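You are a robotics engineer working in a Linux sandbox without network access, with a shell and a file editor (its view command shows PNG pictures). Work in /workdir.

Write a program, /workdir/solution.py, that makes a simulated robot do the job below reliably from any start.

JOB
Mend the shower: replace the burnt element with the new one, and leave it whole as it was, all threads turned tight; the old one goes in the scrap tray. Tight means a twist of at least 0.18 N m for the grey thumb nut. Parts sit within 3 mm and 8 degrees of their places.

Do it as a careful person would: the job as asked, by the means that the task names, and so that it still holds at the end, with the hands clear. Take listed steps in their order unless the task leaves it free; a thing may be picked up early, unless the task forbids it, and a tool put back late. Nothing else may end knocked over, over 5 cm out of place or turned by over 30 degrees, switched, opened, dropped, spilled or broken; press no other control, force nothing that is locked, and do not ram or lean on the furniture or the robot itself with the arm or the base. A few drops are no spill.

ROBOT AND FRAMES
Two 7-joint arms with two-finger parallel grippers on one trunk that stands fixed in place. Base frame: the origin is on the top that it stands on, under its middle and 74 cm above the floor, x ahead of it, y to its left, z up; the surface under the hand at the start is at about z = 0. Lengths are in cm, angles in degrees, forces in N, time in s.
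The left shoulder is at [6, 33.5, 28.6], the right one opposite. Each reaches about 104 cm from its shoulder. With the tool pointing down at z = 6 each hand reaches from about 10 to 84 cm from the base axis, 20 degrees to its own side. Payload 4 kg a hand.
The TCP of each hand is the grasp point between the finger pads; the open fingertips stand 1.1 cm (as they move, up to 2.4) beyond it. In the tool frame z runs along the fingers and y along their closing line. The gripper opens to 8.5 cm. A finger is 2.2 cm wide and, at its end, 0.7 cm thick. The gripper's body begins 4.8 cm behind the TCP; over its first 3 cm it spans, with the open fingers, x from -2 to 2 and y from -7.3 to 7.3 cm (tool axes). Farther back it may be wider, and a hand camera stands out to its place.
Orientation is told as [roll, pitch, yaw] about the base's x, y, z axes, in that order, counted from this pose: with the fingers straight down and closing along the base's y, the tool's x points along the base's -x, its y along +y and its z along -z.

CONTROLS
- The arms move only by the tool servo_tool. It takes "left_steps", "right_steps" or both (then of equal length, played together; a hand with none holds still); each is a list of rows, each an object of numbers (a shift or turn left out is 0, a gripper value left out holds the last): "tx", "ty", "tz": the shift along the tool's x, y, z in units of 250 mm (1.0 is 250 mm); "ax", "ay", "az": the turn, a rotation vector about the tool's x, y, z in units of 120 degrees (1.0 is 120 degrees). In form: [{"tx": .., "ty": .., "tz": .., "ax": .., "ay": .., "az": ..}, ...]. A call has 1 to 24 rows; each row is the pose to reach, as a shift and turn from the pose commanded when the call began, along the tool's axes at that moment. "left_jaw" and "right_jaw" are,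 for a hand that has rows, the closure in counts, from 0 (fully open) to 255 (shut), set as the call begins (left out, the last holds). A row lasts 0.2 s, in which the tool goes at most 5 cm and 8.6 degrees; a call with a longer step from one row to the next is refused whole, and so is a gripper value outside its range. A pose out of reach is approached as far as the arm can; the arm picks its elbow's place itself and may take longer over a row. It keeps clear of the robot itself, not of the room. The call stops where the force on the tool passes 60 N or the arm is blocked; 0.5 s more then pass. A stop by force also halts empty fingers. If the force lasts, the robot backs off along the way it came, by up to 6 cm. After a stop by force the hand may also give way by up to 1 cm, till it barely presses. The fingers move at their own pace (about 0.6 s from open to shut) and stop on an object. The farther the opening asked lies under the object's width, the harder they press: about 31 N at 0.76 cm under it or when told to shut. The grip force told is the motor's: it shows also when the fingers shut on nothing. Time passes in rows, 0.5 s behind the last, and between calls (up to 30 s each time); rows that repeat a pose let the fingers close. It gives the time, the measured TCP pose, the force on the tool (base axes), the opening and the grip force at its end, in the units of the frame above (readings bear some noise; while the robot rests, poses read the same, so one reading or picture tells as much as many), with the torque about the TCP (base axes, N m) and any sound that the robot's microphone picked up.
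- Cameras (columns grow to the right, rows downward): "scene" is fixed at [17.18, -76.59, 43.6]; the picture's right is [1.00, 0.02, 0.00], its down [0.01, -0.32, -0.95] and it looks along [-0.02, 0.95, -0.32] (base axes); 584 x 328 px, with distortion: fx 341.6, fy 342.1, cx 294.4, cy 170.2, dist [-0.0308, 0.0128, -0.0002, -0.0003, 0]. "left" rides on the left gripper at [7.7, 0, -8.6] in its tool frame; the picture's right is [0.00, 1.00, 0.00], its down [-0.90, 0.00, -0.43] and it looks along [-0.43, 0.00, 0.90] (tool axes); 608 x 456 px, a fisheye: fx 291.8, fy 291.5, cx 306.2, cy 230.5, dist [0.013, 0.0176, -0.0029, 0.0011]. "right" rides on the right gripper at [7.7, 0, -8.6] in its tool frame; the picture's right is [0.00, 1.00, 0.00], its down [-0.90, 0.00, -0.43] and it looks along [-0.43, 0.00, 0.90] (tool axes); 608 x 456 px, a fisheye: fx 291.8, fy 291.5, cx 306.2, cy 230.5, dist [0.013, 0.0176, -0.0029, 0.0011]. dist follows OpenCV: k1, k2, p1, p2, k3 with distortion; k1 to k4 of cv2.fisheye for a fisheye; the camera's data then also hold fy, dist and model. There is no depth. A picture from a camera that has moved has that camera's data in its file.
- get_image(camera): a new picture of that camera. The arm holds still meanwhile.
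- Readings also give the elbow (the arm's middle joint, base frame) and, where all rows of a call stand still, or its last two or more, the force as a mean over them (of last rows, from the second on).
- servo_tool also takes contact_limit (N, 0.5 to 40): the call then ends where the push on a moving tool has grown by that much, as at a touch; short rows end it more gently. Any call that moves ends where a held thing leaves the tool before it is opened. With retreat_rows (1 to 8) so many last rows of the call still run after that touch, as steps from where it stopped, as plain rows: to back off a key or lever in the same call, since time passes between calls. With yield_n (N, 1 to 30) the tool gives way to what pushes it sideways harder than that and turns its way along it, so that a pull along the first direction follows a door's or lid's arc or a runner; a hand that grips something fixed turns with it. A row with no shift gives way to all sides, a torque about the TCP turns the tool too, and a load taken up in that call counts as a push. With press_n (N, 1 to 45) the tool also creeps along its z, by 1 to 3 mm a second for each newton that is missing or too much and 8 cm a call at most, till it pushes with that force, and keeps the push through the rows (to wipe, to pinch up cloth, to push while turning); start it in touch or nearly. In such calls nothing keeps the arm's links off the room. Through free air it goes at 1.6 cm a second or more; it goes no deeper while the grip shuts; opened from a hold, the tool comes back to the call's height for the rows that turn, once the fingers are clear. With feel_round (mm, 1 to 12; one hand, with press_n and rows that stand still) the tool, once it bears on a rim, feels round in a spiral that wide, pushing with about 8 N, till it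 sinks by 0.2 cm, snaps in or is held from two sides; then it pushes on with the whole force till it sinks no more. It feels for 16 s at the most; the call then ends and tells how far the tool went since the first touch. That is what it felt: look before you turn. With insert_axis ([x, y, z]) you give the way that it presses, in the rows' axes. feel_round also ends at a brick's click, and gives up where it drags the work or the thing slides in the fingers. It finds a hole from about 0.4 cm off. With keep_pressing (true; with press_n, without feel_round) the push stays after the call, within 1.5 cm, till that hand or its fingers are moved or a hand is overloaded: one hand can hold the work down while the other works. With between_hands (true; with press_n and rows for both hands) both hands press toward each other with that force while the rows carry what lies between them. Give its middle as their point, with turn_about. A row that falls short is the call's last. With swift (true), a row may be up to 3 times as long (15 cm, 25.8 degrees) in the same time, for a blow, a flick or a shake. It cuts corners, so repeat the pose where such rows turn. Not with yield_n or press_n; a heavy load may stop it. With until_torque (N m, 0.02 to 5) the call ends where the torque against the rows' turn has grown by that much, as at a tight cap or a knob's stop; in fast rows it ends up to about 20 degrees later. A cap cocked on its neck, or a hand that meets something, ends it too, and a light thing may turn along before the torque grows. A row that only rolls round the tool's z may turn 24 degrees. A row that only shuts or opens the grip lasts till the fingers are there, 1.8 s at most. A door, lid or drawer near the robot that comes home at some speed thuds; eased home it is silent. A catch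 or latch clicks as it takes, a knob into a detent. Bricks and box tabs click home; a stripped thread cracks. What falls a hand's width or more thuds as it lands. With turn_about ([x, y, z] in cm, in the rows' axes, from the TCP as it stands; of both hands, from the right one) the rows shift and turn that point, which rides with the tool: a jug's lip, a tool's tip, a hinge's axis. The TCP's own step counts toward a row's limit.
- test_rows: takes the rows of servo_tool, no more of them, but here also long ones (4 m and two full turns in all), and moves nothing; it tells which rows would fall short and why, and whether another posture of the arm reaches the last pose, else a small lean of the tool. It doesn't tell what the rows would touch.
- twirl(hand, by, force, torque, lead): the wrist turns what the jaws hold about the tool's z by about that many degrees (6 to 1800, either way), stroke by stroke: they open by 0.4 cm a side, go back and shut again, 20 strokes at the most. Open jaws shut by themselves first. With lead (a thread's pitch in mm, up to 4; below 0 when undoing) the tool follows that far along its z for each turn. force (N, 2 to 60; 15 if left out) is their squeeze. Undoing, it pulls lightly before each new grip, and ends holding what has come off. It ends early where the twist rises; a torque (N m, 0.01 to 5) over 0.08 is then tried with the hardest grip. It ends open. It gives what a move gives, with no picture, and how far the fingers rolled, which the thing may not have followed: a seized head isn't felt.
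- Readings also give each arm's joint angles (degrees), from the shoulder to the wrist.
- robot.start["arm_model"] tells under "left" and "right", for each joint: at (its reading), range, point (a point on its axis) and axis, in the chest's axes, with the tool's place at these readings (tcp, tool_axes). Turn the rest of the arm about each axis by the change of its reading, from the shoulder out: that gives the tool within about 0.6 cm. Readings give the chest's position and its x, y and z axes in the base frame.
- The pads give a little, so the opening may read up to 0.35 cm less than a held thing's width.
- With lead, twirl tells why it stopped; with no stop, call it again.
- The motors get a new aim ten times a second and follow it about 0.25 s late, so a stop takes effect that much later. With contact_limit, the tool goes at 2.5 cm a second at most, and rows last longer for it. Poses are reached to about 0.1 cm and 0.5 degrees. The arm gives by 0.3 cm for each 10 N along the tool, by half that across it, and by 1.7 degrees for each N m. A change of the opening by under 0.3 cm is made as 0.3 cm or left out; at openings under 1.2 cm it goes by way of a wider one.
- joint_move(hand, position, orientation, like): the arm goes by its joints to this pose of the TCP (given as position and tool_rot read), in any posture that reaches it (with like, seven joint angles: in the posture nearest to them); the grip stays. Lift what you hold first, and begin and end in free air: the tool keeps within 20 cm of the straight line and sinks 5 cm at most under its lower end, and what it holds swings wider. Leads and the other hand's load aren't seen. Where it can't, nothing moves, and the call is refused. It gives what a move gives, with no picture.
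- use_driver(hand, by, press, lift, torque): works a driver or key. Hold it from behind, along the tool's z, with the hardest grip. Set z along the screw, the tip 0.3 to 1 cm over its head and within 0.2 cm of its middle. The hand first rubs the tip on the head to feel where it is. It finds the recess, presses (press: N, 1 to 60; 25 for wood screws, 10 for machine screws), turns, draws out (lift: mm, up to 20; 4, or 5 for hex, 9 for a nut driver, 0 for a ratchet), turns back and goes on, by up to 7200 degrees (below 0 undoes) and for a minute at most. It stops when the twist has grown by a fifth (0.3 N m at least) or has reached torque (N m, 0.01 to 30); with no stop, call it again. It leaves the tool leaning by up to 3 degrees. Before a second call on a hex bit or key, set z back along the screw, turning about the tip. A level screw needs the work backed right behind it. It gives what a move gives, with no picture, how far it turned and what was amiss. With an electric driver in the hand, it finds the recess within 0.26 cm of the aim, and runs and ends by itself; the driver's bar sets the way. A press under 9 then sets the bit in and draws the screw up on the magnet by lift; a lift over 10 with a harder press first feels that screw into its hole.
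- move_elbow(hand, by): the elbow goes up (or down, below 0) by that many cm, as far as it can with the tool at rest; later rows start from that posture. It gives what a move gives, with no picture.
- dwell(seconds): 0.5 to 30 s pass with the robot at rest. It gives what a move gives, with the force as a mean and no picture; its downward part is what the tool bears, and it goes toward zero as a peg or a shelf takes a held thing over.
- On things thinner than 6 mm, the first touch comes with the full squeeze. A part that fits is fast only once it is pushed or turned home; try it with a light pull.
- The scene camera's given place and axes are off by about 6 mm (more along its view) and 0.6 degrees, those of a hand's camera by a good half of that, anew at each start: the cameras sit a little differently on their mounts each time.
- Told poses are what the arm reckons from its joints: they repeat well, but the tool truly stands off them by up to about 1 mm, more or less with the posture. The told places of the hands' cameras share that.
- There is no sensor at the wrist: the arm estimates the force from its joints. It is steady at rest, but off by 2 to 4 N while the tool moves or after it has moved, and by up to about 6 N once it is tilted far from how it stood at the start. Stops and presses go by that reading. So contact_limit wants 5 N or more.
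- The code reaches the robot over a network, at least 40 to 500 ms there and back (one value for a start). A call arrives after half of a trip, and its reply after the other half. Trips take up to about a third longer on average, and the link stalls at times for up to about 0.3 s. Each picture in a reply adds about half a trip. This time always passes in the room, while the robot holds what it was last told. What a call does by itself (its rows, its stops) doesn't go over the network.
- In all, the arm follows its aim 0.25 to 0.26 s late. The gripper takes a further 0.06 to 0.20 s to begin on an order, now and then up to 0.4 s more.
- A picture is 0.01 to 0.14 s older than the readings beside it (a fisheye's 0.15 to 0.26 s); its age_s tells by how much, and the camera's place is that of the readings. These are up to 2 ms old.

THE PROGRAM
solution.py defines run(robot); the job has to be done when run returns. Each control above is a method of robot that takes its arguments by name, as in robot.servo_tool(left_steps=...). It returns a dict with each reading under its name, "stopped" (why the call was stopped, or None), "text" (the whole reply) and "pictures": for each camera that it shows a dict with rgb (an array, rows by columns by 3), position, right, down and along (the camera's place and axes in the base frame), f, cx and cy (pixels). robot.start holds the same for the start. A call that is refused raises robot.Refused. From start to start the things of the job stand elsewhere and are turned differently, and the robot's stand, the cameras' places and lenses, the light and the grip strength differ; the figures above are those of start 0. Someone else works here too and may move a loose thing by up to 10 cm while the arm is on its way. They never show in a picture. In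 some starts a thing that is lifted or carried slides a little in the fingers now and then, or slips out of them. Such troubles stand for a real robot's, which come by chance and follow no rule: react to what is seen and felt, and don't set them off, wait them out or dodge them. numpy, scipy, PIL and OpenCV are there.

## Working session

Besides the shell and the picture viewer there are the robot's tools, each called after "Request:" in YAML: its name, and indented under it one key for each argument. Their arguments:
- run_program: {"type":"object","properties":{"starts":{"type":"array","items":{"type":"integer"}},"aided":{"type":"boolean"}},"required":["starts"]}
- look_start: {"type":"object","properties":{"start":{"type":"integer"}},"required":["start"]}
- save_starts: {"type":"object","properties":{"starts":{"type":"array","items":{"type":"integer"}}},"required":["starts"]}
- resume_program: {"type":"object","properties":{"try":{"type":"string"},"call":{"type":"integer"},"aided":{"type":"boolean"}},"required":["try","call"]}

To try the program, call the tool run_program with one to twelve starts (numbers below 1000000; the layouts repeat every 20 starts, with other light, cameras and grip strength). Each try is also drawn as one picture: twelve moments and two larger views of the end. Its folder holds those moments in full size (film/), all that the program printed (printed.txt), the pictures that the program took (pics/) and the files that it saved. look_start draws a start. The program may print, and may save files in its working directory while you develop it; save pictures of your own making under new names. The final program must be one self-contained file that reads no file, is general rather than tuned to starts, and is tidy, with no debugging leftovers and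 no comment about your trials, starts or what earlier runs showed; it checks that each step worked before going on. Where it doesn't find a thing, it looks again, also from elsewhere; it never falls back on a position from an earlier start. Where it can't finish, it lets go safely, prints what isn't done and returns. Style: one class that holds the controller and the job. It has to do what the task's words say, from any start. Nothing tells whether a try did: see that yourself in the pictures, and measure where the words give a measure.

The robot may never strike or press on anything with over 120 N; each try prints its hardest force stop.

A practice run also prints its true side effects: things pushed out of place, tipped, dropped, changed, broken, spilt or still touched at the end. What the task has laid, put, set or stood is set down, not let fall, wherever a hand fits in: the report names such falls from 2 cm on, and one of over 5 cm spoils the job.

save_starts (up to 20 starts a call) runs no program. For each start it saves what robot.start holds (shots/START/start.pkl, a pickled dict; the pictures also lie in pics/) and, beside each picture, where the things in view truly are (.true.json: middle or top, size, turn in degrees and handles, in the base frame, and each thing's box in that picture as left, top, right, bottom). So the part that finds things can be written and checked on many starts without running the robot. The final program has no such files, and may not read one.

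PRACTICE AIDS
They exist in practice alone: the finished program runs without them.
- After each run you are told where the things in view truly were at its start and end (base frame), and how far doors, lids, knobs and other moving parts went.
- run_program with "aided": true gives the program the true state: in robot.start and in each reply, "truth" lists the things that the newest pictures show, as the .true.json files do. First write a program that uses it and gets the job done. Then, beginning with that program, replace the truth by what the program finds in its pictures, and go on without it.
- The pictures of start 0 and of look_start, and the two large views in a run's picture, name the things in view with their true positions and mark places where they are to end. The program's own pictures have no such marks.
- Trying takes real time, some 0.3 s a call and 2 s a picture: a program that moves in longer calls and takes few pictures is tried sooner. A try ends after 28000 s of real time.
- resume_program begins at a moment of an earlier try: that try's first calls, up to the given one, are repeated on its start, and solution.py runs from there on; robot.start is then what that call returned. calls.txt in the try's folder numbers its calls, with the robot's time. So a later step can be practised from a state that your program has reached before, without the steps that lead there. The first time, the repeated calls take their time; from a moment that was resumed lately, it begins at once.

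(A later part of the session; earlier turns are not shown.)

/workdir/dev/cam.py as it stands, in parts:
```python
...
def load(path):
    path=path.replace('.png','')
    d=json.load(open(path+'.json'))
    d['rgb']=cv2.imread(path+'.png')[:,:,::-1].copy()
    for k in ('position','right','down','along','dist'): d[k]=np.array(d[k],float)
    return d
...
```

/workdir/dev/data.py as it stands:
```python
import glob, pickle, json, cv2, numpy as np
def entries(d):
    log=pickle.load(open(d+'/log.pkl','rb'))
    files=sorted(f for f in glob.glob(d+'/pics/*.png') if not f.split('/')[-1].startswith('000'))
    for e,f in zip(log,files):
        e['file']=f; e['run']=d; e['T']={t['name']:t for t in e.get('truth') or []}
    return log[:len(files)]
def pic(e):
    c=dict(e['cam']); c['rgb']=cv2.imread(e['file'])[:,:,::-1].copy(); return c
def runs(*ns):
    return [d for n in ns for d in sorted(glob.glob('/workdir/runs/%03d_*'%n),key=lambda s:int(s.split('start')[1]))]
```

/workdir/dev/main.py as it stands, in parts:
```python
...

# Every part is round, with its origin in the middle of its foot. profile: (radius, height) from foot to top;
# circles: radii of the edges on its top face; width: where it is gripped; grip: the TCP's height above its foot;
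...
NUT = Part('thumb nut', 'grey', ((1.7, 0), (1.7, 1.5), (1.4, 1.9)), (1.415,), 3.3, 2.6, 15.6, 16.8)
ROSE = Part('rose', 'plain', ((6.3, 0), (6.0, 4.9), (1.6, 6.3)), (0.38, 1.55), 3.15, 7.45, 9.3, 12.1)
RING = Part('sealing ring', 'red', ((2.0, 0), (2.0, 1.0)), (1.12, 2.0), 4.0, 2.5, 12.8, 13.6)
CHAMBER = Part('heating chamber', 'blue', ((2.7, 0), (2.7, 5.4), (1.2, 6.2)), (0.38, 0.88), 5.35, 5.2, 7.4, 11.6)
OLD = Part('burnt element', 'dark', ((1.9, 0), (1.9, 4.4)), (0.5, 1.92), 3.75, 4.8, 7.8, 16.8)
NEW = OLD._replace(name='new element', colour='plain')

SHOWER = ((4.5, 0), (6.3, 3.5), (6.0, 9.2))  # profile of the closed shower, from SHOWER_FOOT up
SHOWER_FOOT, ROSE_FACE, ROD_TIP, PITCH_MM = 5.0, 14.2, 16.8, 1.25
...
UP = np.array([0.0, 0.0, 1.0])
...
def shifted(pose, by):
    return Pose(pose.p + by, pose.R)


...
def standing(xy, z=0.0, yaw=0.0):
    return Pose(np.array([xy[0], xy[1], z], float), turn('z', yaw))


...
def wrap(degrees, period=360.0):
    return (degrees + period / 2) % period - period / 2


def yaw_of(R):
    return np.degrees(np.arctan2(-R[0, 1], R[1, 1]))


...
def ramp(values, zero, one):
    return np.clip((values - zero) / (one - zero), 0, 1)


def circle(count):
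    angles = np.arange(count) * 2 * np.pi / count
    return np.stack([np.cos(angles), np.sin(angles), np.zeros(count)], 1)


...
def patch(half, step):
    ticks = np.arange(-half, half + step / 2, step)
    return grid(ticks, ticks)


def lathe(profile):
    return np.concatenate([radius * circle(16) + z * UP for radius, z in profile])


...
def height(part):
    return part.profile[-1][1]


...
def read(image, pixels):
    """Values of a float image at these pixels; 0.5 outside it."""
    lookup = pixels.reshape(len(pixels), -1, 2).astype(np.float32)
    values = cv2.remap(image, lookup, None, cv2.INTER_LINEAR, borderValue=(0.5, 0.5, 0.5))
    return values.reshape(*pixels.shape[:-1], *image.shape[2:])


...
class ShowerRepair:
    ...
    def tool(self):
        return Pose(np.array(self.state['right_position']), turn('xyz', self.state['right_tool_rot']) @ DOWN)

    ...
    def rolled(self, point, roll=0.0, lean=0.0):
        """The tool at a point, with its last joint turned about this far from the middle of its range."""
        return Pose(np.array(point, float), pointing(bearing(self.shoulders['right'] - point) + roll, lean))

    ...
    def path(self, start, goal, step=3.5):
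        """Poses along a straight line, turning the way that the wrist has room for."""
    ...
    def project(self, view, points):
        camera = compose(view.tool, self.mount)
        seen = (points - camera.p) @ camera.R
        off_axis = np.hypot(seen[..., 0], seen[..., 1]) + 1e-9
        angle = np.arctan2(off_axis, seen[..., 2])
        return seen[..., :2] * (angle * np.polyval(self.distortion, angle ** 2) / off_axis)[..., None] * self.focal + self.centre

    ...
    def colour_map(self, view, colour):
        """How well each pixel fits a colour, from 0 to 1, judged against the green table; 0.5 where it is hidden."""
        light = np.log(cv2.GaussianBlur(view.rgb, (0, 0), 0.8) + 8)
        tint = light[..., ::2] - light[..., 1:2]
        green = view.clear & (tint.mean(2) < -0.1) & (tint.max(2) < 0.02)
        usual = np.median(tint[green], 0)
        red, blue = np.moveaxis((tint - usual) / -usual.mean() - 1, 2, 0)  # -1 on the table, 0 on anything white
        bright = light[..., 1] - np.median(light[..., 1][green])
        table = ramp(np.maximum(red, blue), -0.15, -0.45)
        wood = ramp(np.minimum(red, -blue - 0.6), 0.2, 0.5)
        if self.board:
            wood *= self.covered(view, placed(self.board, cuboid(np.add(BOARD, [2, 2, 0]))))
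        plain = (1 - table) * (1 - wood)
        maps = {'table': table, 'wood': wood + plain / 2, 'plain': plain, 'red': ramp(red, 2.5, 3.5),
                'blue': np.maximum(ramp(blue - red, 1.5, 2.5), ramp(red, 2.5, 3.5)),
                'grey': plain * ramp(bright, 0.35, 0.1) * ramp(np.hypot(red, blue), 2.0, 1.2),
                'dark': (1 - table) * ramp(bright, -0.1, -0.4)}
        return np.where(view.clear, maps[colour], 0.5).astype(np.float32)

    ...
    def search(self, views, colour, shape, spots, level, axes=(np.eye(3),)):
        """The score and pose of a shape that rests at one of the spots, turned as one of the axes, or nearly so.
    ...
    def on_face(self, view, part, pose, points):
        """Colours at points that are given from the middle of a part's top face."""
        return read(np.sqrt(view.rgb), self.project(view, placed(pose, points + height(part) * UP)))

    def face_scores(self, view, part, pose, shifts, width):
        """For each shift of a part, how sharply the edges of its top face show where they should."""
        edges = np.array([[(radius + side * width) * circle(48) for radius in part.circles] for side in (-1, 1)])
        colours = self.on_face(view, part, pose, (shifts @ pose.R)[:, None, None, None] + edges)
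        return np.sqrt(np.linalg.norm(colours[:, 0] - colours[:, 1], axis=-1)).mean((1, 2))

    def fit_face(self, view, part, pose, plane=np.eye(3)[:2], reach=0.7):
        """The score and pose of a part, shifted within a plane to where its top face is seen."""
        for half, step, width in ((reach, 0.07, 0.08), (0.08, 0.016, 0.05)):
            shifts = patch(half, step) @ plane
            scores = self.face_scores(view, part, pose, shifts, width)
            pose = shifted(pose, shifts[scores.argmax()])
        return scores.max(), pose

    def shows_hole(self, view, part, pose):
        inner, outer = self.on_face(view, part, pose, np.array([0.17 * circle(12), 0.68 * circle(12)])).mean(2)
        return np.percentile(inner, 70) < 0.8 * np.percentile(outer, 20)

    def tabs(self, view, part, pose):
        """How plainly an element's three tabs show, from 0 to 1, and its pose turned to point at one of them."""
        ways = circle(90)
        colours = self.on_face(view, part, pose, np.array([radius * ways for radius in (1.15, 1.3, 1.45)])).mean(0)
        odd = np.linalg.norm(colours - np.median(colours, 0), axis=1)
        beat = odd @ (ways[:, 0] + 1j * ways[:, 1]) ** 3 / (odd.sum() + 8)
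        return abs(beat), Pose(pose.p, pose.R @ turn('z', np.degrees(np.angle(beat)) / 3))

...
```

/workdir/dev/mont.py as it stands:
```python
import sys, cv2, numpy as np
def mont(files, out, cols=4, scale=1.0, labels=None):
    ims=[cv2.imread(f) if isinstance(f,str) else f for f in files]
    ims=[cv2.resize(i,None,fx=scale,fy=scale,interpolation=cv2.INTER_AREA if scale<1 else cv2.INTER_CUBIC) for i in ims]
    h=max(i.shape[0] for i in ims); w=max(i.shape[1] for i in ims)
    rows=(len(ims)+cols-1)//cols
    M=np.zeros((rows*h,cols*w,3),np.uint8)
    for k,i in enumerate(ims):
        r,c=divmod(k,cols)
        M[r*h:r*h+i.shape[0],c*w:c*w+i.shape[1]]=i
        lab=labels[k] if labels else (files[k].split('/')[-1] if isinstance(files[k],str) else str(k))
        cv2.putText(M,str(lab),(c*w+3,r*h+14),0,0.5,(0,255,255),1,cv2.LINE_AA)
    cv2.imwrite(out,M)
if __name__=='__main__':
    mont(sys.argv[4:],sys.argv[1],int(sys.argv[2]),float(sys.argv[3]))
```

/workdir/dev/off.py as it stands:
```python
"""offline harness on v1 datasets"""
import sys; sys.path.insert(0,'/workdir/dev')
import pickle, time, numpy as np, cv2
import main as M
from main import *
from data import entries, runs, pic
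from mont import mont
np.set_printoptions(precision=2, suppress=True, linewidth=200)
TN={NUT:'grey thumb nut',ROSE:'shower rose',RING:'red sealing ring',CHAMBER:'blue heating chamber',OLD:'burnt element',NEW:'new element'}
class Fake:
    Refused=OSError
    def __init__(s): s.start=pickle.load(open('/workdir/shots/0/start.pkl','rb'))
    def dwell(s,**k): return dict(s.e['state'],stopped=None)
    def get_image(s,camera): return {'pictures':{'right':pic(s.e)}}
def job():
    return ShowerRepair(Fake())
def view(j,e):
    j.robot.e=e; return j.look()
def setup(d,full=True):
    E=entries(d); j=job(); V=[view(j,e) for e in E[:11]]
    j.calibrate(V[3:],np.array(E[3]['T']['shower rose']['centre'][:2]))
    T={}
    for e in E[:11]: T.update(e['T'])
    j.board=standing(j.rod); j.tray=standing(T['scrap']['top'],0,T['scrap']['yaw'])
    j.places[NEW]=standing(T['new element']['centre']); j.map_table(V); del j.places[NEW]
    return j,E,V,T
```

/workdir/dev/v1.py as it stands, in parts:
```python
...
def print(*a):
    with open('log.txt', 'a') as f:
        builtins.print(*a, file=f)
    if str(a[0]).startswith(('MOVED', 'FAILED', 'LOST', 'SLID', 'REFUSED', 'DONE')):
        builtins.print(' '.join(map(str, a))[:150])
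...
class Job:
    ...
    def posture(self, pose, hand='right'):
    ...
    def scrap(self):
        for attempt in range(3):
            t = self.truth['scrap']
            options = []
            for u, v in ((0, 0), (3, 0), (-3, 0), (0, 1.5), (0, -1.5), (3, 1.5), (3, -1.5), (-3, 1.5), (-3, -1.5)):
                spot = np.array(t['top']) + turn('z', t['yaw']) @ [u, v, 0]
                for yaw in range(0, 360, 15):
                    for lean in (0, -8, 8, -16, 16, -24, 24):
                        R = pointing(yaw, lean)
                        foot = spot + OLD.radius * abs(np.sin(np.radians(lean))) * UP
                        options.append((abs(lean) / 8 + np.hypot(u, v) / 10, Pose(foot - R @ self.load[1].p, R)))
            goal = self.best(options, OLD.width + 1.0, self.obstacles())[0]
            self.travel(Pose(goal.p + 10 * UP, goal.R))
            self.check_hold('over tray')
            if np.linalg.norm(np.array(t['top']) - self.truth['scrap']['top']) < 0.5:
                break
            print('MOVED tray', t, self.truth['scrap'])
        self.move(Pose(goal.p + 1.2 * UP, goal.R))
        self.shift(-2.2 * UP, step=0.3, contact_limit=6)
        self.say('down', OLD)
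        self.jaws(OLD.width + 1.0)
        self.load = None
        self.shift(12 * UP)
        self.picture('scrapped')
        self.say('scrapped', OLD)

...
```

```bash
cd /workdir; cat > /tmp/t4.py <<'E'
import sys; sys.path.insert(0,'dev')
from off import *
from collections import defaultdict
import pickle
rng=np.random.default_rng(0)
R=defaultdict(list); NT={v:k for k,v in TN.items()}
def foot(t): return np.array([*t['centre'][:2],t['foot_top_z'][0]])
J={}
for d in runs(15,16):
    j,E,V,T=setup(d); J[d]=(j.mount,j.rod)
    for e in E[11:]:
        tag=e['tag']
        name=next((n for n in NT if tag.endswith(n)),None)
        kind=tag[:-len(name)-1] if name else tag
        if name and name in e['T'] and kind in('hover','near','gripped','parked','gripped on rod','lifted','over table','over rod','picked'):
            part=NT[name]; t=e['T'][name]
            if t['tilt']>10: continue
            v=view(j,e); p=foot(t); pose=standing(p[:2]+rng.uniform(-.3,.3,2),p[2])
            s,f=j.fit_face(v,part,pose)
            inner, outer = j.on_face(v, part, f, np.array([0.17 * circle(12), 0.68 * circle(12)])).mean(2)
            ratio=np.percentile(inner,70)/np.percentile(outer,20)
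            s0,_=j.fit_face(v,part,shifted(pose,4.5*np.array([np.cos(a:=rng.uniform(0,6.3)),np.sin(a),0])))
            tb,tp=j.tabs(v,part,f) if part in(OLD,NEW) else (0,f)
            R[name,kind].append((s,np.linalg.norm(f.p-p),ratio,s0,tb,wrap(yaw_of(tp.R)-t['yaw'],120),wrap(yaw_of(tp.R),120)))
for k in sorted(R):
    a=np.array(R[k]); print('%-20s %-15s n%d score %.2f..%.2f err med %.2f max %.2f hole %.2f..%.2f absent max %.2f'%(*k,len(a),a[:,0].min(),a[:,0].max(),np.median(a[:,1]),a[:,1].max(),a[:,2].min(),a[:,2].max(),a[:,3].max()), ('tabs %.2f..%.2f dyaw %s'%(a[:,4].min(),a[:,4].max(),np.round(np.percentile(a[:,5]%120,[0,10,50,90,100])))) if 'element' in k[0] else '')
print(np.array(R['burnt element','gripped on rod'])[:,4:].T)
pickle.dump(J,open('/tmp/J.pkl','wb'))
E
time python3 /tmp/t4.py
```

```text
blue heating chamber gripped         n20 score 2.82..3.81 err med 0.08 max 0.20 hole 0.06..0.23 absent max 1.37 
blue heating chamber gripped on rod  n21 score 1.80..2.45 err med 0.09 max 0.15 hole 0.76..1.00 absent max 1.65 
blue heating chamber hover           n20 score 2.42..3.25 err med 0.06 max 0.18 hole 0.07..0.24 absent max 0.89 
blue heating chamber lifted          n21 score 2.62..3.87 err med 0.11 max 0.24 hole 0.12..0.22 absent max 1.73 
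blue heating chamber near            n20 score 2.90..3.77 err med 0.06 max 0.18 hole 0.09..0.24 absent max 1.17 
blue heating chamber over rod        n20 score 2.49..3.69 err med 0.07 max 0.25 hole 0.11..0.26 absent max 1.72 
blue heating chamber over table      n21 score 2.84..3.93 err med 0.12 max 0.28 hole 0.11..0.25 absent max 1.37 
blue heating chamber parked          n21 score 2.57..3.37 err med 0.07 max 0.19 hole 0.08..0.31 absent max 0.97 
blue heating chamber picked          n11 score 3.12..3.83 err med 0.13 max 0.19 hole 0.06..0.26 absent max 1.24 
burnt element        gripped on rod  n21 score 1.31..1.62 err med 0.10 max 1.39 hole 0.93..1.98 absent max 1.25 tabs 0.20..0.54 dyaw [ 26.  27.  29.  30. 105.]
burnt element        lifted          n21 score 1.66..2.03 err med 0.09 max 0.17 hole 0.16..0.36 absent max 1.54 tabs 0.24..0.55 dyaw [24. 26. 28. 28. 28.]
grey thumb nut       gripped         n18 score 1.55..2.13 err med 0.06 max 0.17 hole 1.03..1.14 absent max 1.48 
grey thumb nut       gripped on rod  n24 score 1.79..2.46 err med 0.06 max 0.24 hole 1.01..1.11 absent max 1.56 
grey thumb nut       hover           n19 score 1.34..1.87 err med 0.08 max 0.21 hole 1.00..1.03 absent max 0.48 
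grey thumb nut       lifted          n24 score 1.63..2.24 err med 0.09 max 0.22 hole 1.01..1.11 absent max 1.49 
grey thumb nut       near            n19 score 1.18..2.12 err med 0.08 max 0.18 hole 1.01..1.07 absent max 1.27 
grey thumb nut       over rod        n17 score 1.61..2.28 err med 0.08 max 0.17 hole 1.07..1.23 absent max 1.57 
grey thumb nut       over table      n24 score 1.58..2.21 err med 0.10 max 0.22 hole 1.04..1.11 absent max 1.45 
grey thumb nut       parked          n24 score 1.19..2.06 err med 0.08 max 0.16 hole 1.00..1.04 absent max 0.59 
grey thumb nut       picked          n11 score 1.69..2.37 err med 0.08 max 0.19 hole 1.02..1.13 absent max 1.45 
new element          gripped         n21 score 1.34..2.56 err med 0.07 max 0.22 hole 0.28..1.09 absent max 1.26 tabs 0.15..0.47 dyaw [16. 24. 32. 40. 89.]
new element          hover           n24 score 1.90..2.73 err med 0.07 max 0.22 hole 0.04..0.49 absent max 0.72 tabs 0.53..0.86 dyaw [29. 29. 30. 31. 32.]
new element          near            n24 score 2.05..2.90 err med 0.09 max 0.17 hole 0.28..0.59 absent max 1.31 tabs 0.33..0.85 dyaw [28. 29. 30. 31. 32.]
new element          over rod        n20 score 1.65..2.49 err med 0.09 max 0.19 hole 0.29..0.61 absent max 1.44 tabs 0.11..0.61 dyaw [19. 27. 36. 53. 65.]
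new element          picked          n11 score 1.75..2.32 err med 0.07 max 0.16 hole 0.31..0.51 absent max 1.33 tabs 0.17..0.42 dyaw [26. 27. 36. 38. 40.]
shower rose          gripped         n20 score 2.31..3.02 err med 0.07 max 0.18 hole 0.19..0.38 absent max 1.32 
shower rose          gripped on rod  n24 score 1.56..1.93 err med 0.07 max 0.19 hole 0.70..1.03 absent max 1.33 
shower rose          hover           n22 score 1.76..2.50 err med 0.06 max 0.17 hole 0.25..0.40 absent max 1.05 
shower rose          lifted          n21 score 2.21..2.83 err med 0.07 max 0.27 hole 0.23..0.42 absent max 1.49 
shower rose          near            n21 score 0.67..2.83 err med 0.08 max 0.81 hole 0.17..1.00 absent max 1.30 
shower rose          over rod        n20 score 2.17..2.92 err med 0.08 max 0.18 hole 0.22..0.49 absent max 1.47 
shower rose          over table      n21 score 2.34..3.05 err med 0.10 max 0.26 hole 0.17..0.33 absent max 1.27 
shower rose          parked          n21 score 1.78..2.64 err med 0.06 max 0.22 hole 0.23..0.37 absent max 0.93 
shower rose          picked          n11 score 2.49..3.01 err med 0.09 max 0.22 hole 0.16..0.32 absent max 1.40 
[[  0.39   0.48   0.54   0.51   0.47   0.45   0.51   0.43   0.37   0.32   0.49   0.5    0.48   0.34   0.38   0.27   0.51   0.2    0.4    0.52   0.47]
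 [ 28.52  29.2   28.74  29.89  28.65  28.61  29.14  28.22  25.87  25.77  28.67  28.25  27.72  29.29  31.77 -15.22  29.16  28.35  27.47  29.55  27.91]
 [ 58.52  59.2   58.74  59.89  58.65  58.61  59.14  58.22  55.87  55.77  58.67  58.25  57.72  59.29 -58.23  14.78  59.16  58.35  57.47  59.55  57.91]]
real	0m46.433s
user	0m44.505s
sys	0m1.274s
```

```bash
cd /workdir; cat > /tmp/t5.py <<'E'
import sys; sys.path.insert(0,'dev')
from off import *
from collections import defaultdict
import pickle
J=pickle.load(open('/tmp/J.pkl','rb'))
R=defaultdict(list); TB=defaultdict(list); Z=defaultdict(list)
cases={'on rod grey thumb nut':[NUT],'on rod shower rose':[ROSE,NUT],'on rod blue heating chamber':[CHAMBER,RING,ROSE],'on rod burnt element':[OLD,CHAMBER,RING],'bare seat':[NEW],'fitted new element':[NEW,CHAMBER,RING],'fitted blue heating chamber':[CHAMBER,RING,ROSE],'fitted shower rose':[ROSE,NUT],'fitted grey thumb nut':[NUT]}
ims=[]
for d in runs(15,16):
    j=job(); j.mount,j.rod=J[d]
    for e in entries(d)[11:]:
        tag=e['tag']
        if tag in cases:
            v=view(j,e); Z[tag].append(v.tool.p[2])
            if d.endswith('16_start20'): ims.append(v.rgb.astype(np.uint8)[60:330,150:460,::-1].copy())
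            for part in cases[tag]:
                lifts = np.arange(-0.4, 1.3, 0.04)
                sc = j.face_scores(v, part, standing(j.rod, part.seat), lifts[:, None] * UP, 0.09)
                R[tag,part.name].append((sc.max(),lifts[sc.argmax()]))
        if tag in('on rod burnt element','gripped on rod burnt element','fitted new element'):
            v=view(j,e); tb,tp=j.tabs(v,OLD,standing(j.rod,OLD.seat)); TB[tag].append((tb,yaw_of(tp.R)%120))
for k in R:
    a=np.array(R[k]); print('%-30s %-16s n%d z %.1f score %.2f..%.2f lift %.2f..%.2f'%(*k,len(a),np.median(Z[k[0]]),a[:,0].min(),a[:,0].max(),a[:,1].min(),a[:,1].max()))
for k in TB: print(k); print(np.array(TB[k]).T)
mont(ims,'pics/m2.png',4,1.5)
E
time python3 /tmp/t5.py
```

```text
on rod grey thumb nut          thumb nut        n24 z 24.0 score 1.95..2.53 lift -0.12..0.16
on rod shower rose             rose             n24 z 24.0 score 1.53..2.36 lift -0.20..0.08
on rod shower rose             thumb nut        n24 z 24.0 score 0.58..0.98 lift -0.28..1.00
on rod blue heating chamber    heating chamber  n21 z 24.0 score 2.18..2.65 lift -0.16..0.12
on rod blue heating chamber    sealing ring     n21 z 24.0 score 2.25..2.77 lift -0.16..-0.00
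on rod blue heating chamber    rose             n21 z 24.0 score 1.71..2.06 lift -0.40..1.28
on rod burnt element           burnt element    n21 z 24.0 score 2.07..2.51 lift -0.32..-0.00
on rod burnt element           heating chamber  n21 z 24.0 score 1.55..1.92 lift -0.36..1.28
on rod burnt element           sealing ring     n21 z 24.0 score 1.19..1.36 lift 0.08..0.48
bare seat                      new element      n21 z 23.9 score 1.13..1.41 lift -0.40..1.28
fitted new element             new element      n20 z 24.0 score 1.56..2.11 lift -0.24..0.04
fitted new element             heating chamber  n20 z 24.0 score 1.30..1.71 lift -0.40..1.28
fitted new element             sealing ring     n20 z 24.0 score 0.70..1.26 lift -0.32..0.68
fitted blue heating chamber    heating chamber  n20 z 24.0 score 2.17..2.79 lift -0.20..0.24
fitted blue heating chamber    sealing ring     n20 z 24.0 score 2.18..2.61 lift -0.24..0.08
fitted blue heating chamber    rose             n20 z 24.0 score 1.69..2.08 lift -0.40..1.28
fitted shower rose             rose             n20 z 24.0 score 1.82..2.26 lift -0.16..0.04
fitted shower rose             thumb nut        n20 z 24.0 score 0.70..0.96 lift 0.48..1.12
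fitted grey thumb nut          thumb nut        n7 z 24.1 score 1.60..2.36 lift -0.08..0.12
on rod burnt element
[[ 0.4   0.44  0.32  0.42  0.44  0.45  0.4   0.33  0.39  0.45  0.47  0.37  0.4   0.38  0.39  0.45  0.37  0.46  0.41  0.36  0.36]
 [59.42 59.17 58.18 59.67 58.87 57.74 59.68 58.14 56.38 58.08 58.41 58.7  56.64 61.56 63.85 58.1  59.65 62.36 60.79 61.47 58.96]]
gripped on rod burnt element
[[ 0.39  0.44  0.53  0.51  0.46  0.46  0.51  0.41  0.35  0.26  0.49  0.49  0.47  0.31  0.49  0.43  0.5   0.45  0.35  0.48  0.48]
 [56.18 58.93 58.57 59.64 57.99 58.42 59.39 57.29 54.63 52.34 58.66 57.99 57.03 58.7  60.91 57.05 58.75 60.16 57.31 58.96 58.03]]
fitted new element
[[ 0.56  0.48  0.14  0.67  0.61  0.05  0.62  0.53  0.58  0.57  0.59  0.59  0.75  0.33  0.62  0.68  0.62  0.78  0.64  0.61]
 [87.2  50.72 55.48 56.17 54.81 10.99 55.04 91.74 55.46 61.78 73.09 73.36 71.97 84.16 59.77 54.67 56.92 69.2  71.59 73.5 ]]
real	0m4.915s
user	0m4.271s
sys	0m0.671s
```

View /workdir/pics/m2.png

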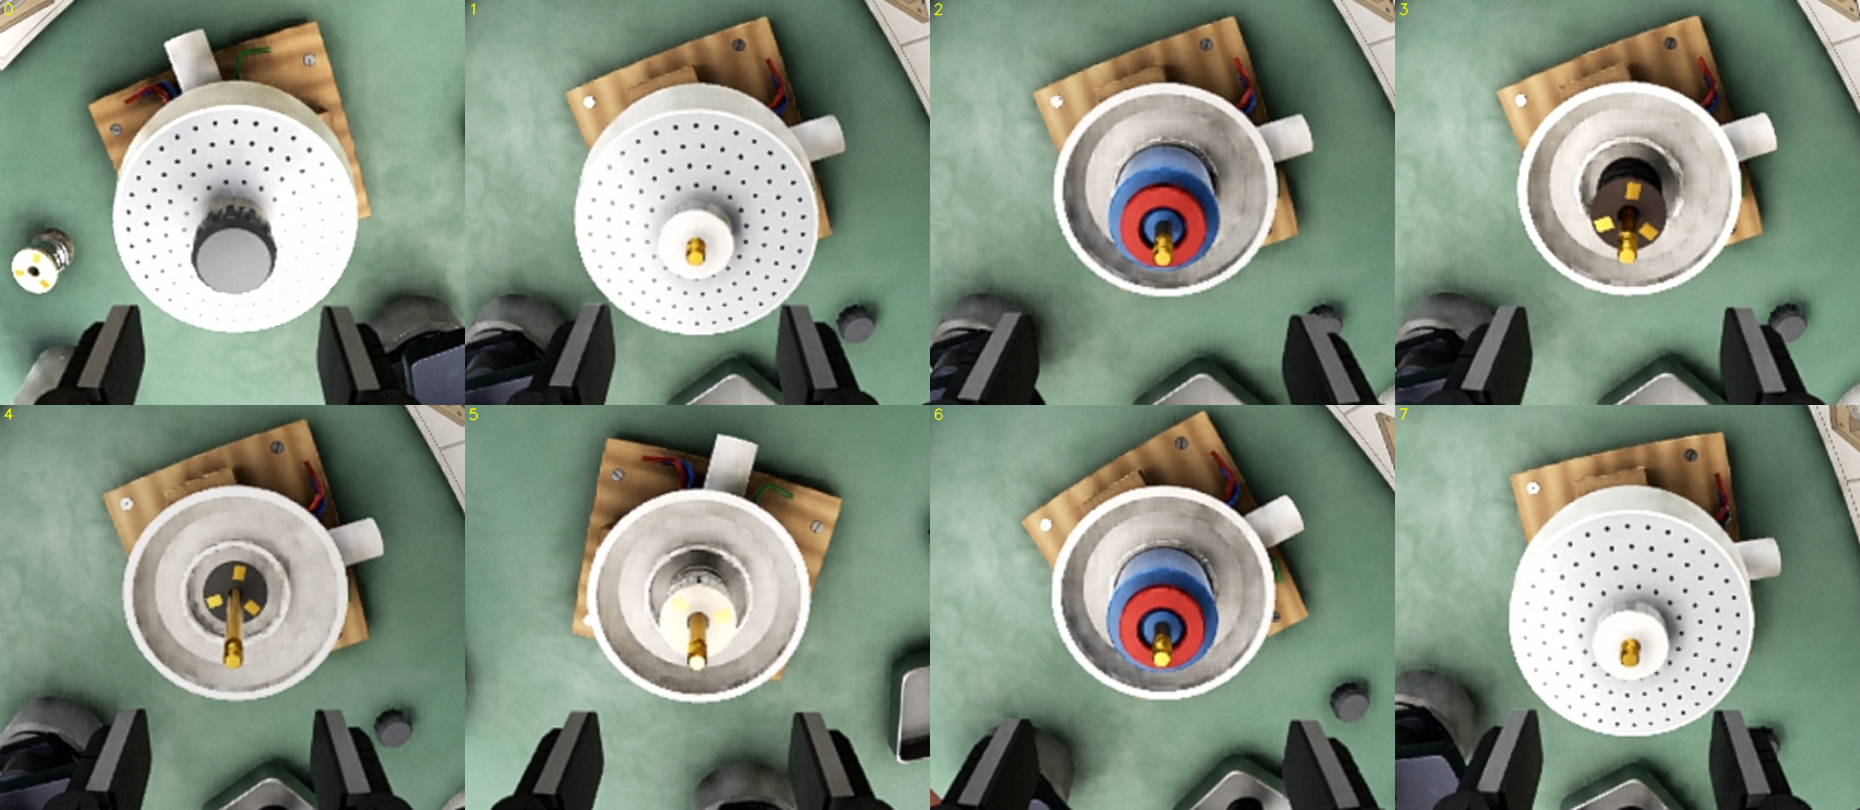

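```bash
cd /workdir; cat > /tmp/t6.py <<'E'
import sys; sys.path.insert(0,'dev')
from off import *
from collections import defaultdict
import pickle
J=pickle.load(open('/tmp/J.pkl','rb'))
R=defaultdict(list); TB=defaultdict(list)
cases={'on rod grey thumb nut':[NUT],'on rod shower rose':[ROSE,NUT],'on rod blue heating chamber':[CHAMBER,RING,ROSE],'on rod burnt element':[OLD,CHAMBER,RING],'bare seat':[NEW],'fitted new element':[NEW,CHAMBER,RING],'fitted blue heating chamber':[CHAMBER,RING,ROSE],'fitted shower rose':[ROSE,NUT],'fitted grey thumb nut':[NUT]}
def rim(j,v,part,pose,w=0.1):
    r=part.circles[-1]
    a,b=j.on_face(v,part,pose,np.array([(r+s*w)*circle(48) for s in (-1,1)]))
    d=a-b; n=np.linalg.norm(d,axis=1)
    inner=j.on_face(v,part,pose,np.array([(r*s)*circle(48) for s in (0.85,)]))[0]
    return np.median(n),np.linalg.norm(np.median(d,0)),np.median(np.linalg.norm(inner-np.median(inner,0),axis=1)),*np.median(inner,0)
for d in runs(15,16):
    j=job(); j.mount,j.rod=J[d]
    for e in entries(d)[11:]:
        tag=e['tag']
        if tag in cases:
            v=view(j,e)
            for part in cases[tag]:
                lifts = np.arange(-0.4, 1.3, 0.04)
                sc = j.face_scores(v, part, standing(j.rod, part.seat), lifts[:, None] * UP, 0.09)
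                R[tag,part.name].append(rim(j,v,part,standing(j.rod,part.seat+lifts[sc.argmax()])))
        if tag=='bare seat':
            v=view(j,e); r=[]
            for z in (7.4,7.6,7.8,8.0):
                tb,tp=j.tabs(v,OLD,standing(j.rod,z-4.4)); r+=[tb,yaw_of(tp.R)%120]
            TB[tag].append(r)
for k in sorted(R,key=lambda k:k[1]):
    a=np.array(R[k]); print('%-30s %-16s'%k,' | '.join('%.2f..%.2f'%(a[:,i].min(),a[:,i].max()) for i in range(a.shape[1])))
for k in TB: print(k); print(np.array(TB[k]).T)
E
time python3 /tmp/t6.py
```

```text
on rod burnt element           burnt element    5.71..8.82 | 4.76..6.93 | 0.57..1.66 | 7.03..10.51 | 6.22..9.25 | 5.37..7.98
on rod blue heating chamber    heating chamber  6.46..10.45 | 6.35..10.25 | 0.81..4.06 | 7.17..10.74 | 8.44..11.86 | 9.41..13.16
on rod burnt element           heating chamber  1.27..3.10 | 0.54..1.82 | 2.82..4.75 | 7.13..11.43 | 6.22..10.43 | 4.90..8.42
fitted new element             heating chamber  0.08..2.19 | 0.01..1.22 | 0.11..5.33 | 11.55..15.96 | 10.26..15.94 | 7.47..15.86
fitted blue heating chamber    heating chamber  6.38..10.62 | 5.76..10.25 | 1.43..3.47 | 7.29..11.04 | 7.93..11.51 | 9.48..13.26
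bare seat                      new element      0.49..1.16 | 0.03..0.41 | 0.94..6.02 | 9.99..15.96 | 9.75..15.85 | 8.87..14.90
fitted new element             new element      0.90..3.37 | 0.22..3.01 | 0.01..0.97 | 13.57..15.97 | 13.42..15.97 | 12.74..15.96
on rod shower rose             rose             0.17..4.08 | 0.11..4.08 | 0.01..0.36 | 14.14..15.97 | 14.14..15.96 | 13.97..15.96
on rod blue heating chamber    rose             1.65..3.17 | 0.05..1.25 | 2.58..4.50 | 8.79..13.28 | 7.58..12.57 | 7.37..12.01
fitted blue heating chamber    rose             1.45..3.41 | 0.12..0.89 | 1.77..4.08 | 9.56..13.50 | 7.16..12.26 | 7.10..12.01
fitted shower rose             rose             0.45..3.33 | 0.47..3.33 | 0.02..0.34 | 13.86..15.97 | 13.85..15.97 | 13.69..15.96
on rod blue heating chamber    sealing ring     4.78..6.50 | 4.16..5.86 | 0.43..0.82 | 12.83..15.96 | 6.76..9.89 | 6.12..8.72
on rod burnt element           sealing ring     0.24..0.47 | 0.04..0.14 | 1.94..4.57 | 11.89..15.66 | 11.58..15.46 | 10.50..14.06
fitted new element             sealing ring     0.13..2.54 | 0.03..0.75 | 0.03..2.28 | 12.88..15.96 | 12.80..15.96 | 12.41..15.95
fitted blue heating chamber    sealing ring     4.03..6.26 | 3.54..5.25 | 0.43..0.90 | 12.45..15.96 | 6.43..9.40 | 5.90..8.58
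on rod grey thumb nut          thumb nut        4.20..7.27 | 0.77..7.27 | 0.37..0.75 | 10.50..14.81 | 10.34..14.63 | 10.42..14.13
on rod shower rose             thumb nut        0.06..0.47 | 0.00..0.30 | 0.03..0.75 | 13.88..15.97 | 13.97..15.96 | 13.91..15.95
fitted shower rose             thumb nut        0.07..0.48 | 0.00..0.28 | 0.04..0.62 | 13.35..15.96 | 13.48..15.94 | 13.48..15.94
fitted grey thumb nut          thumb nut        2.46..6.48 | 0.52..5.66 | 0.19..0.87 | 8.45..13.91 | 8.77..13.68 | 9.25..13.86
bare seat
[[ 0.35  0.39  0.35  0.39  0.41  0.35  0.38  0.29  0.31  0.34  0.4   0.31  0.31  0.27  0.38  0.38  0.35  0.39  0.33  0.32  0.28]
 [59.61 60.37 60.36 58.97 60.81 58.6  59.49 58.24 59.71 60.99 59.95 60.27 58.9  61.06 60.87 57.77 60.75 60.9  61.14 60.65 59.24]
 [ 0.35  0.4   0.34  0.38  0.41  0.36  0.38  0.29  0.31  0.35  0.4   0.31  0.31  0.28  0.38  0.39  0.35  0.39  0.34  0.32  0.3 ]
 [58.65 59.73 59.49 58.36 60.22 57.5  58.87 57.28 58.42 60.26 59.31 59.3  57.61 60.12 60.15 56.94 60.19 60.41 60.42 60.08 58.03]
 [ 0.36  0.4   0.33  0.36  0.41  0.34  0.36  0.28  0.31  0.35  0.41  0.32  0.32  0.27  0.38  0.38  0.34  0.38  0.34  0.32  0.3 ]
 [57.64 58.94 58.65 57.66 59.65 56.7  58.17 56.26 57.03 59.31 58.34 58.3  56.27 58.85 59.45 56.02 59.65 59.96 59.6  59.38 56.89]
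 [ 0.35  0.39  0.32  0.35  0.4   0.33  0.36  0.27  0.3   0.34  0.41  0.31  0.32  0.27  0.38  0.39  0.33  0.37  0.31  0.31  0.29]
 [56.4  58.06 57.71 56.81 58.94 55.36 57.46 55.06 55.39 58.5  57.38 57.27 54.98 57.75 58.81 55.03 59.2  59.38 58.5  58.7  55.76]]
real	0m4.096s
user	0m3.888s
sys	0m0.378s
```

```bash
cd /workdir; grep -n "def " dev/v1.py | tr '\n' ';' | cut -c1-2500; echo; sed -n '/def unscrew/,/def park/p' dev/v1.py | head -90; sed -n '/def screw/,/def run/p' dev/v1.py | head -70; python3 - <<'E'
import sys; sys.path.insert(0,'/workdir/dev')
from off import *
j=job()
for r in (-90,0,90): print(r,j.posture(j.rolled(np.array([21.5,0,18.2]),r)))
for d in runs(15,16):
    E=entries(d)
    print(d[-8:],[(e['tag'][:12],e['state']['right_joint angles'][6]) for e in E if 'nut' in e['tag'] and e['tag'][:4] in('at n','grip','lift','nut ','fitt')], [e['T']['new element']['yaw'] for e in E if e['tag'] in('over rod new element','fitted new element')])
E
```

```text
20:def print(*a):;29:def turn(axis, degrees):;33:def pointing(yaw, lean=0.0):;37:def compose(a, b):;41:def inverse(a):;45:def wrap(degrees, period=360.0):;49:def yaw_of(R):;53:def standing(xy, z=0.0, yaw=0.0):;57:def tip_reach(gap):;62:    def __init__(self, robot):;79:    def note_truth(self, reply):;84:    def say(self, tag, part=None):;91:    def true_pose(self, part):;97:    def picture(self, tag, camera='right'):;108:    def tool(self, hand='right'):;111:    def call(self, name, **arguments):;128:    def posture(self, pose, hand='right'):;138:    def reaches(self, pose):;142:    def rows_to(self, poses, hand='right'):;151:    def move(self, goal, step=3.5, hand='right', **options):;175:    def shift(self, by, **options):;179:    def settle(self, goal):;185:    def swing(self, goal, hand='right'):;194:    def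 jaws(self, gap):;198:    def obstacles(self, skip=None):;213:    def distance(points, boxes):;221:    def clearance(self, pose, gap, boxes):;228:    def above(self, pose, z):;237:    def travel(self, goal):;260:    def best(self, options, gap, boxes):;271:    def grip_pose(self, part, pose, R):;274:    def natural_yaw(self, xy):;279:    def close_on(self, part, pose):;287:    def check_hold(self, tag):;310:    def pick(self, part):;339:    def parking(self, part):;354:    def set_down(self, part):;370:    def take_off(self, part):;402:    def scrap(self):;428:    def put_on(self, part):;476:    def run(self):;495:        def retry(part, first, then):;523:def run(robot):;

-90 [ 64.85  16.59   0.   112.39  -0.    51.02 -90.  ]
0 [ 64.85  16.59   0.   112.39   0.    51.02   0.  ]
90 [ 64.85  16.59   0.   112.39  -0.    51.02  90.  ]
5_start1 [('at nut', -95.4), ('gripped on r', 169.2), ('lifted grey ', -139.9)] [-90.0, -89.0]
5_start2 [('at nut', -94.9), ('gripped on r', 170.2), ('lifted grey ', -140.0)] []
5_start3 [('at nut', -97.9), ('gripped on r', 170.7), ('lifted grey ', -133.5), ('gripped grey', -3.7), ('nut started', 73.8), ('fitted grey ', -52.2)] [-90.0, -89.0]
5_start4 [('at nut', -99.0), ('gripped on r', 170.3), ('lifted grey ', -133.9), ('gripped grey', 2.5), ('nut started', 75.3), ('fitted grey ', -93.3)] [30.0, 30.0]
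5_start7 [('at nut', -98.3), ('gripped on r', 171.9), ('lifted grey ', -135.9), ('gripped grey', 6.6), ('nut started', 86.3), ('fitted grey ', -43.7)] [150.0, 150.0]
5_start8 [('at nut', -95.3), ('gripped on r', 169.4), ('lifted grey ', -141.1)] []
_start11 [('at nut', -63.1), ('gripped on r', 148.7), ('lifted grey ', 143.2), ('gripped grey', 44.8), ('nut started', 95.9), ('fitted grey ', 69.2)] [-90.0, -90.0]
_start12 [('at nut', -94.9), ('gripped on r', 171.0), ('lifted grey ', -137.6), ('gripped grey', -15.1), ('nut started', 55.3), ('fitted grey ', -105.8)] [30.0, 30.0]
_start13 [('at nut', -90.5), ('gripped on r', 171.8), ('lifted grey ', -142.4), ('gripped grey', -4.1), ('nut started', 61.7), ('fitted grey ', -47.5)] [-91.0, -91.0]
_start16 [('at nut', -95.6), ('gripped on r', 169.3), ('lifted grey ', -140.7)] []
_start17 [('at nut', -89.8), ('gripped on r', 171.1), ('lifted grey ', -143.4), ('gripped grey', -38.7), ('nut started', 66.7), ('fitted grey ', -50.0)] [31.0, 31.0]
_start18 [('at nut', -91.9), ('gripped on r', 169.2), ('lifted grey ', -144.1)] [-98.0, -98.0]
6_start2 [('at nut', -95.2), ('gripped on r', 169.1), ('lifted grey ', 85.3), ('gripped grey', -40.7), ('nut started', 55.2)] [150.0, 150.0]
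6_start8 [('at nut', -95.1), ('gripped on r', 170.0), ('lifted grey ', 85.7), ('gripped grey', -11.7)] [30.0, 30.0]
_start16 [('at nut', -95.1), ('gripped on r', 170.2), ('lifted grey ', 86.2)] []
_start20 [('at nut', -91.7), ('gripped on r', 170.0), ('lifted grey ', 82.8), ('gripped grey', -15.8), ('nut started', 71.4)] [150.0, 149.0]
_start25 [('at nut', -95.7), ('gripped on r', 169.2), ('lifted grey ', 88.1), ('gripped grey', -15.1), ('nut started', 72.0)] [-91.0, -91.0]
_start26 [('at nut', -99.3), ('gripped on r', 167.5), ('lifted grey ', 92.3), ('gripped grey', -19.0), ('nut started', 75.3)] [-90.0, -90.0]
_start29 [('at nut', -95.6), ('gripped on r', 170.1), ('lifted grey ', 86.7), ('gripped grey', -14.6), ('nut started', 67.8)] [-90.0, -90.0]
_start30 [('at nut', -98.1), ('gripped on r', 166.1), ('lifted grey ', 87.4), ('gripped grey', -13.3), ('nut started', 60.9)] [150.0, 150.0]
_start34 [('at nut', -100.0), ('gripped on r', 69.6), ('lifted grey ', -22.7), ('gripped grey', -28.4), ('nut started', 58.3)] [30.0, 30.0]
_start35 [('at nut', -98.5), ('gripped on r', 166.8), ('lifted grey ', 88.7), ('gripped grey', 4.4), ('nut started', 68.2)] [150.0, 150.0]
_start39 [('at nut', -96.1), ('gripped on r', 167.4), ('lifted grey ', 85.7), ('gripped grey', -14.7), ('nut started', 67.4)] [150.0, 150.0]
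_start41 [('at nut', -94.9), ('gripped on r', 169.1), ('lifted grey ', 84.7), ('gripped grey', -20.4), ('nut started', 74.6)] [-90.0, -90.0]
```

```bash
cd /workdir; python3 - <<'E'
s=open('dev/main.py').read()
def rep(a,b,n=1):
    global s
    assert s.count(a)==n,(a,s.count(a))
    s=s.replace(a,b)
a=s.index("# Every part is round"); b=s.index("SHOWER = (")
s=s[:a]+'''# Every part is round, with its origin in the middle of its foot. colour, face: its colour as a whole and on top;
# profile: (radius, height) from foot to top; circles: radii of the edges on top; width: where it is gripped;
# grip: the TCP's height above its foot; seat, touch: its foot's height when fitted, and when it misses the rod.
Part = namedtuple('Part', 'name colour face profile circles width grip seat touch')
NUT = Part('thumb nut', 'grey', 'plain', ((1.7, 0), (1.7, 1.5), (1.4, 1.9)), (1.415,), 3.3, 2.6, 15.6, 16.8)
ROSE = Part('rose', 'plain', 'white', ((6.3, 0), (6.0, 4.9), (1.6, 6.3)), (0.38, 1.55), 3.15, 7.45, 9.3, 12.1)
RING = Part('sealing ring', 'red', 'red', ((2.0, 0), (2.0, 1.0)), (1.12, 2.0), 4.0, 2.5, 12.8, 13.6)
CHAMBER = Part('chamber', 'blue', 'blue', ((2.7, 0), (2.7, 5.4), (1.2, 6.2)), (0.38, 0.88), 5.35, 5.2, 7.4, 11.6)
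OLD = Part('burnt element', 'dark', 'dark', ((1.9, 0), (1.9, 4.4)), (0.5, 1.92), 3.75, 4.8, 7.8, 16.8)
NEW = OLD._replace(name='new element', colour='plain', face='white')

'''+s[b:]
rep("""                'dark': (1 - table) * ramp(bright, -0.1, -0.4)}""","""                'white': ramp(bright, -0.1, 0.15) * ramp(abs(blue - red), 2.5, 1.5),
                'dark': (1 - table) * ramp(bright, -0.1, -0.4)}""")
open('dev/main.py','w').write(s)
E
cat > /tmp/t7.py <<'E'
import sys; sys.path.insert(0,'dev')
from off import *
from collections import defaultdict
import pickle
J=pickle.load(open('/tmp/J.pkl','rb'))
R=defaultdict(list); H=defaultdict(list); SC=[]
NT={v:k for k,v in TN.items()}
def foot(t): return np.array([*t['centre'][:2],t['foot_top_z'][0]])
cases={'on rod grey thumb nut':[NUT],'on rod shower rose':[ROSE,NUT],'on rod blue heating chamber':[CHAMBER,RING,ROSE],'on rod burnt element':[OLD,CHAMBER,RING],'bare seat':[NEW,OLD],'fitted new element':[NEW,CHAMBER,RING],'fitted blue heating chamber':[CHAMBER,RING,ROSE],'fitted shower rose':[ROSE,NUT],'fitted grey thumb nut':[NUT]}
rng=np.random.default_rng(0)
for d in runs(15,16):
    j=job(); j.mount,j.rod=J[d]; j.board=standing(j.rod)
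    for e in entries(d)[11:]:
        tag=e['tag']
        if tag in cases:
            v=view(j,e)
            for part in cases[tag]:
                lifts = np.arange(-0.4, 1.3, 0.04)
                sc = j.face_scores(v, part, standing(j.rod, part.seat), lifts[:, None] * UP, 0.09)
                ways=circle(24); ways=ways[ways@v.tool.R[:,0]>0]
                pts=np.mean(part.circles[:1]+part.circles[-1:])*ways*(0.7 if part is NUT else 1)+[*j.rod,part.seat+height(part)+lifts[sc.argmax()]]
                R[tag,part.name].append((read(j.colour_map(v,part.face),j.project(v,pts)).mean(),sc.max()))
        if tag=='scrapped' and 'burnt element' in e['T']:
            v=view(j,e); t=e['T']['burnt element']; p=foot(t); j.tray=standing(p)
            s,f=j.fit_face(v,OLD,standing(p[:2]+rng.uniform(-.3,.3,2),p[2]))
            s2,f2=j.search([v],'dark',lathe(OLD.profile),p[:2]+patch(3,0.95),j.ground)
            SC.append((s,np.linalg.norm(f.p-p),j.shows_hole(v,OLD,f),s2,np.linalg.norm(f2.p-p),t['tilt'],v.tool.p[2]))
        if tag.startswith('over rod') and tag[9:] in e['T']:
            part=NT[tag[9:]]; v=view(j,e); p=foot(e['T'][tag[9:]]); pose=j.fit_face(v,part,standing(p,p[2]))[1]
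            x,y,z=v.tool.R.T; planes=np.array([[np.cross(y,UP),y],[z,y]])
            for kind,sh in (('z',planes[1,0]),('x',planes[0,0])):
                for a in (-0.6,-0.3,0.3,0.6):
                    f=[j.fit_face(v,part,shifted(pose,a*sh),pl,1.0) for pl in planes]
                    H[part.name,kind,abs(a)].append(f[1][0]-f[0][0])
for k in sorted(R,key=lambda k:k[1]):
    a=np.array(R[k]); print('%-30s %-16s'%k,' | '.join('%.2f..%.2f'%(a[:,i].min(),a[:,i].max()) for i in range(a.shape[1])))
print(np.array(SC,float).T)
for k in sorted(H): print(k,np.percentile(H[k],[0,10,50,90,100]))
E
time python3 /tmp/t7.py
```

```text
on rod burnt element           burnt element    0.78..0.89 | 2.07..2.51
bare seat                      burnt element    0.37..0.55 | 1.13..1.41
on rod blue heating chamber    chamber          1.00..1.00 | 2.18..2.65
on rod burnt element           chamber          0.00..0.39 | 1.55..1.92
fitted new element             chamber          0.00..0.00 | 1.30..1.71
fitted blue heating chamber    chamber          1.00..1.00 | 2.17..2.79
bare seat                      new element      0.05..0.31 | 1.13..1.41
fitted new element             new element      0.57..1.00 | 1.56..2.11
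on rod shower rose             rose             1.00..1.00 | 1.53..2.36
on rod blue heating chamber    rose             0.00..0.00 | 1.71..2.06
fitted blue heating chamber    rose             0.00..0.00 | 1.69..2.08
fitted shower rose             rose             1.00..1.00 | 1.82..2.26
on rod blue heating chamber    sealing ring     1.00..1.00 | 2.25..2.77
on rod burnt element           sealing ring     0.00..0.00 | 1.19..1.36
fitted new element             sealing ring     0.00..0.00 | 0.70..1.26
fitted blue heating chamber    sealing ring     1.00..1.00 | 2.18..2.61
on rod grey thumb nut          thumb nut        1.00..1.00 | 1.95..2.53
on rod shower rose             thumb nut        0.72..0.80 | 0.58..0.98
fitted shower rose             thumb nut        0.75..0.88 | 0.70..0.96
fitted grey thumb nut          thumb nut        1.00..1.00 | 1.60..2.36
[[ 1.99  2.05  1.93  2.11  1.86  1.96  2.11  1.96  1.91  1.95  2.29  2.35  2.21  2.18  2.05  2.14  2.44  2.25  2.03  2.23  2.06]
 [ 0.06  0.1   0.07  0.1   0.07  0.11  0.04  0.09  0.04  0.01  0.04  0.1   0.06  0.07  0.07  0.24  0.05  0.03  0.12  0.18  0.07]
 [ 1.    1.    1.    1.    1.    1.    1.    1.    1.    1.    1.    1.    1.    1.    1.    1.    1.    1.    1.    1.    1.  ]
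 [ 0.47  0.49  0.63  0.55  0.49  0.52  0.63  0.61  0.8   0.59  0.53  0.69  0.48  0.64  0.5   0.57  0.55  0.56  0.49  0.5   0.51]
 [ 0.3   0.26  0.18  0.08  0.14  0.91  0.05  0.08  0.08  0.26  0.55  0.18  0.26  0.09  0.82  0.18  0.77  1.12  1.02  0.53  0.83]
 [ 0.    0.    0.    0.    0.    0.    0.    0.    0.    0.    0.    0.    0.    0.    0.    0.    0.    0.    0.    0.    0.  ]
 [17.56 17.52 17.56 17.56 17.53 17.56 17.22 17.23 17.23 17.27 17.52 17.45 17.49 17.22 17.56 17.2  17.43 17.52 17.56 17.57 17.56]]
('chamber', 'x', 0.3) [-0.37 -0.3  -0.2  -0.05  0.  ]
('chamber', 'x', 0.6) [-0.92 -0.88 -0.49 -0.25 -0.1 ]
('chamber', 'z', 0.3) [-0.    0.05  0.2   0.3   0.39]
('chamber', 'z', 0.6) [0.1  0.27 0.5  0.88 1.03]
('new element', 'x', 0.3) [-0.3  -0.25 -0.15  0.03  0.13]
('new element', 'x', 0.6) [-0.52 -0.47 -0.29 -0.1   0.05]
('new element', 'z', 0.3) [-0.12 -0.03  0.1   0.22  0.26]
('new element', 'z', 0.6) [-0.04  0.03  0.25  0.4   0.47]
('rose', 'x', 0.3) [-0.48 -0.36 -0.11  0.01  0.03]
('rose', 'x', 0.6) [-1.02 -0.71 -0.33 -0.15 -0.07]
('rose', 'z', 0.3) [-0.02 -0.01  0.07  0.26  0.36]
('rose', 'z', 0.6) [0.   0.09 0.23 0.59 0.86]
('thumb nut', 'x', 0.3) [-0.42 -0.38 -0.24 -0.15 -0.01]
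('thumb nut', 'x', 0.6) [-0.72 -0.67 -0.49 -0.31 -0.26]
('thumb nut', 'z', 0.3) [0.   0.12 0.22 0.38 0.43]
('thumb nut', 'z', 0.6) [0.26 0.31 0.46 0.62 0.72]
real	0m42.036s
user	0m34.925s
sys	0m7.451s
```

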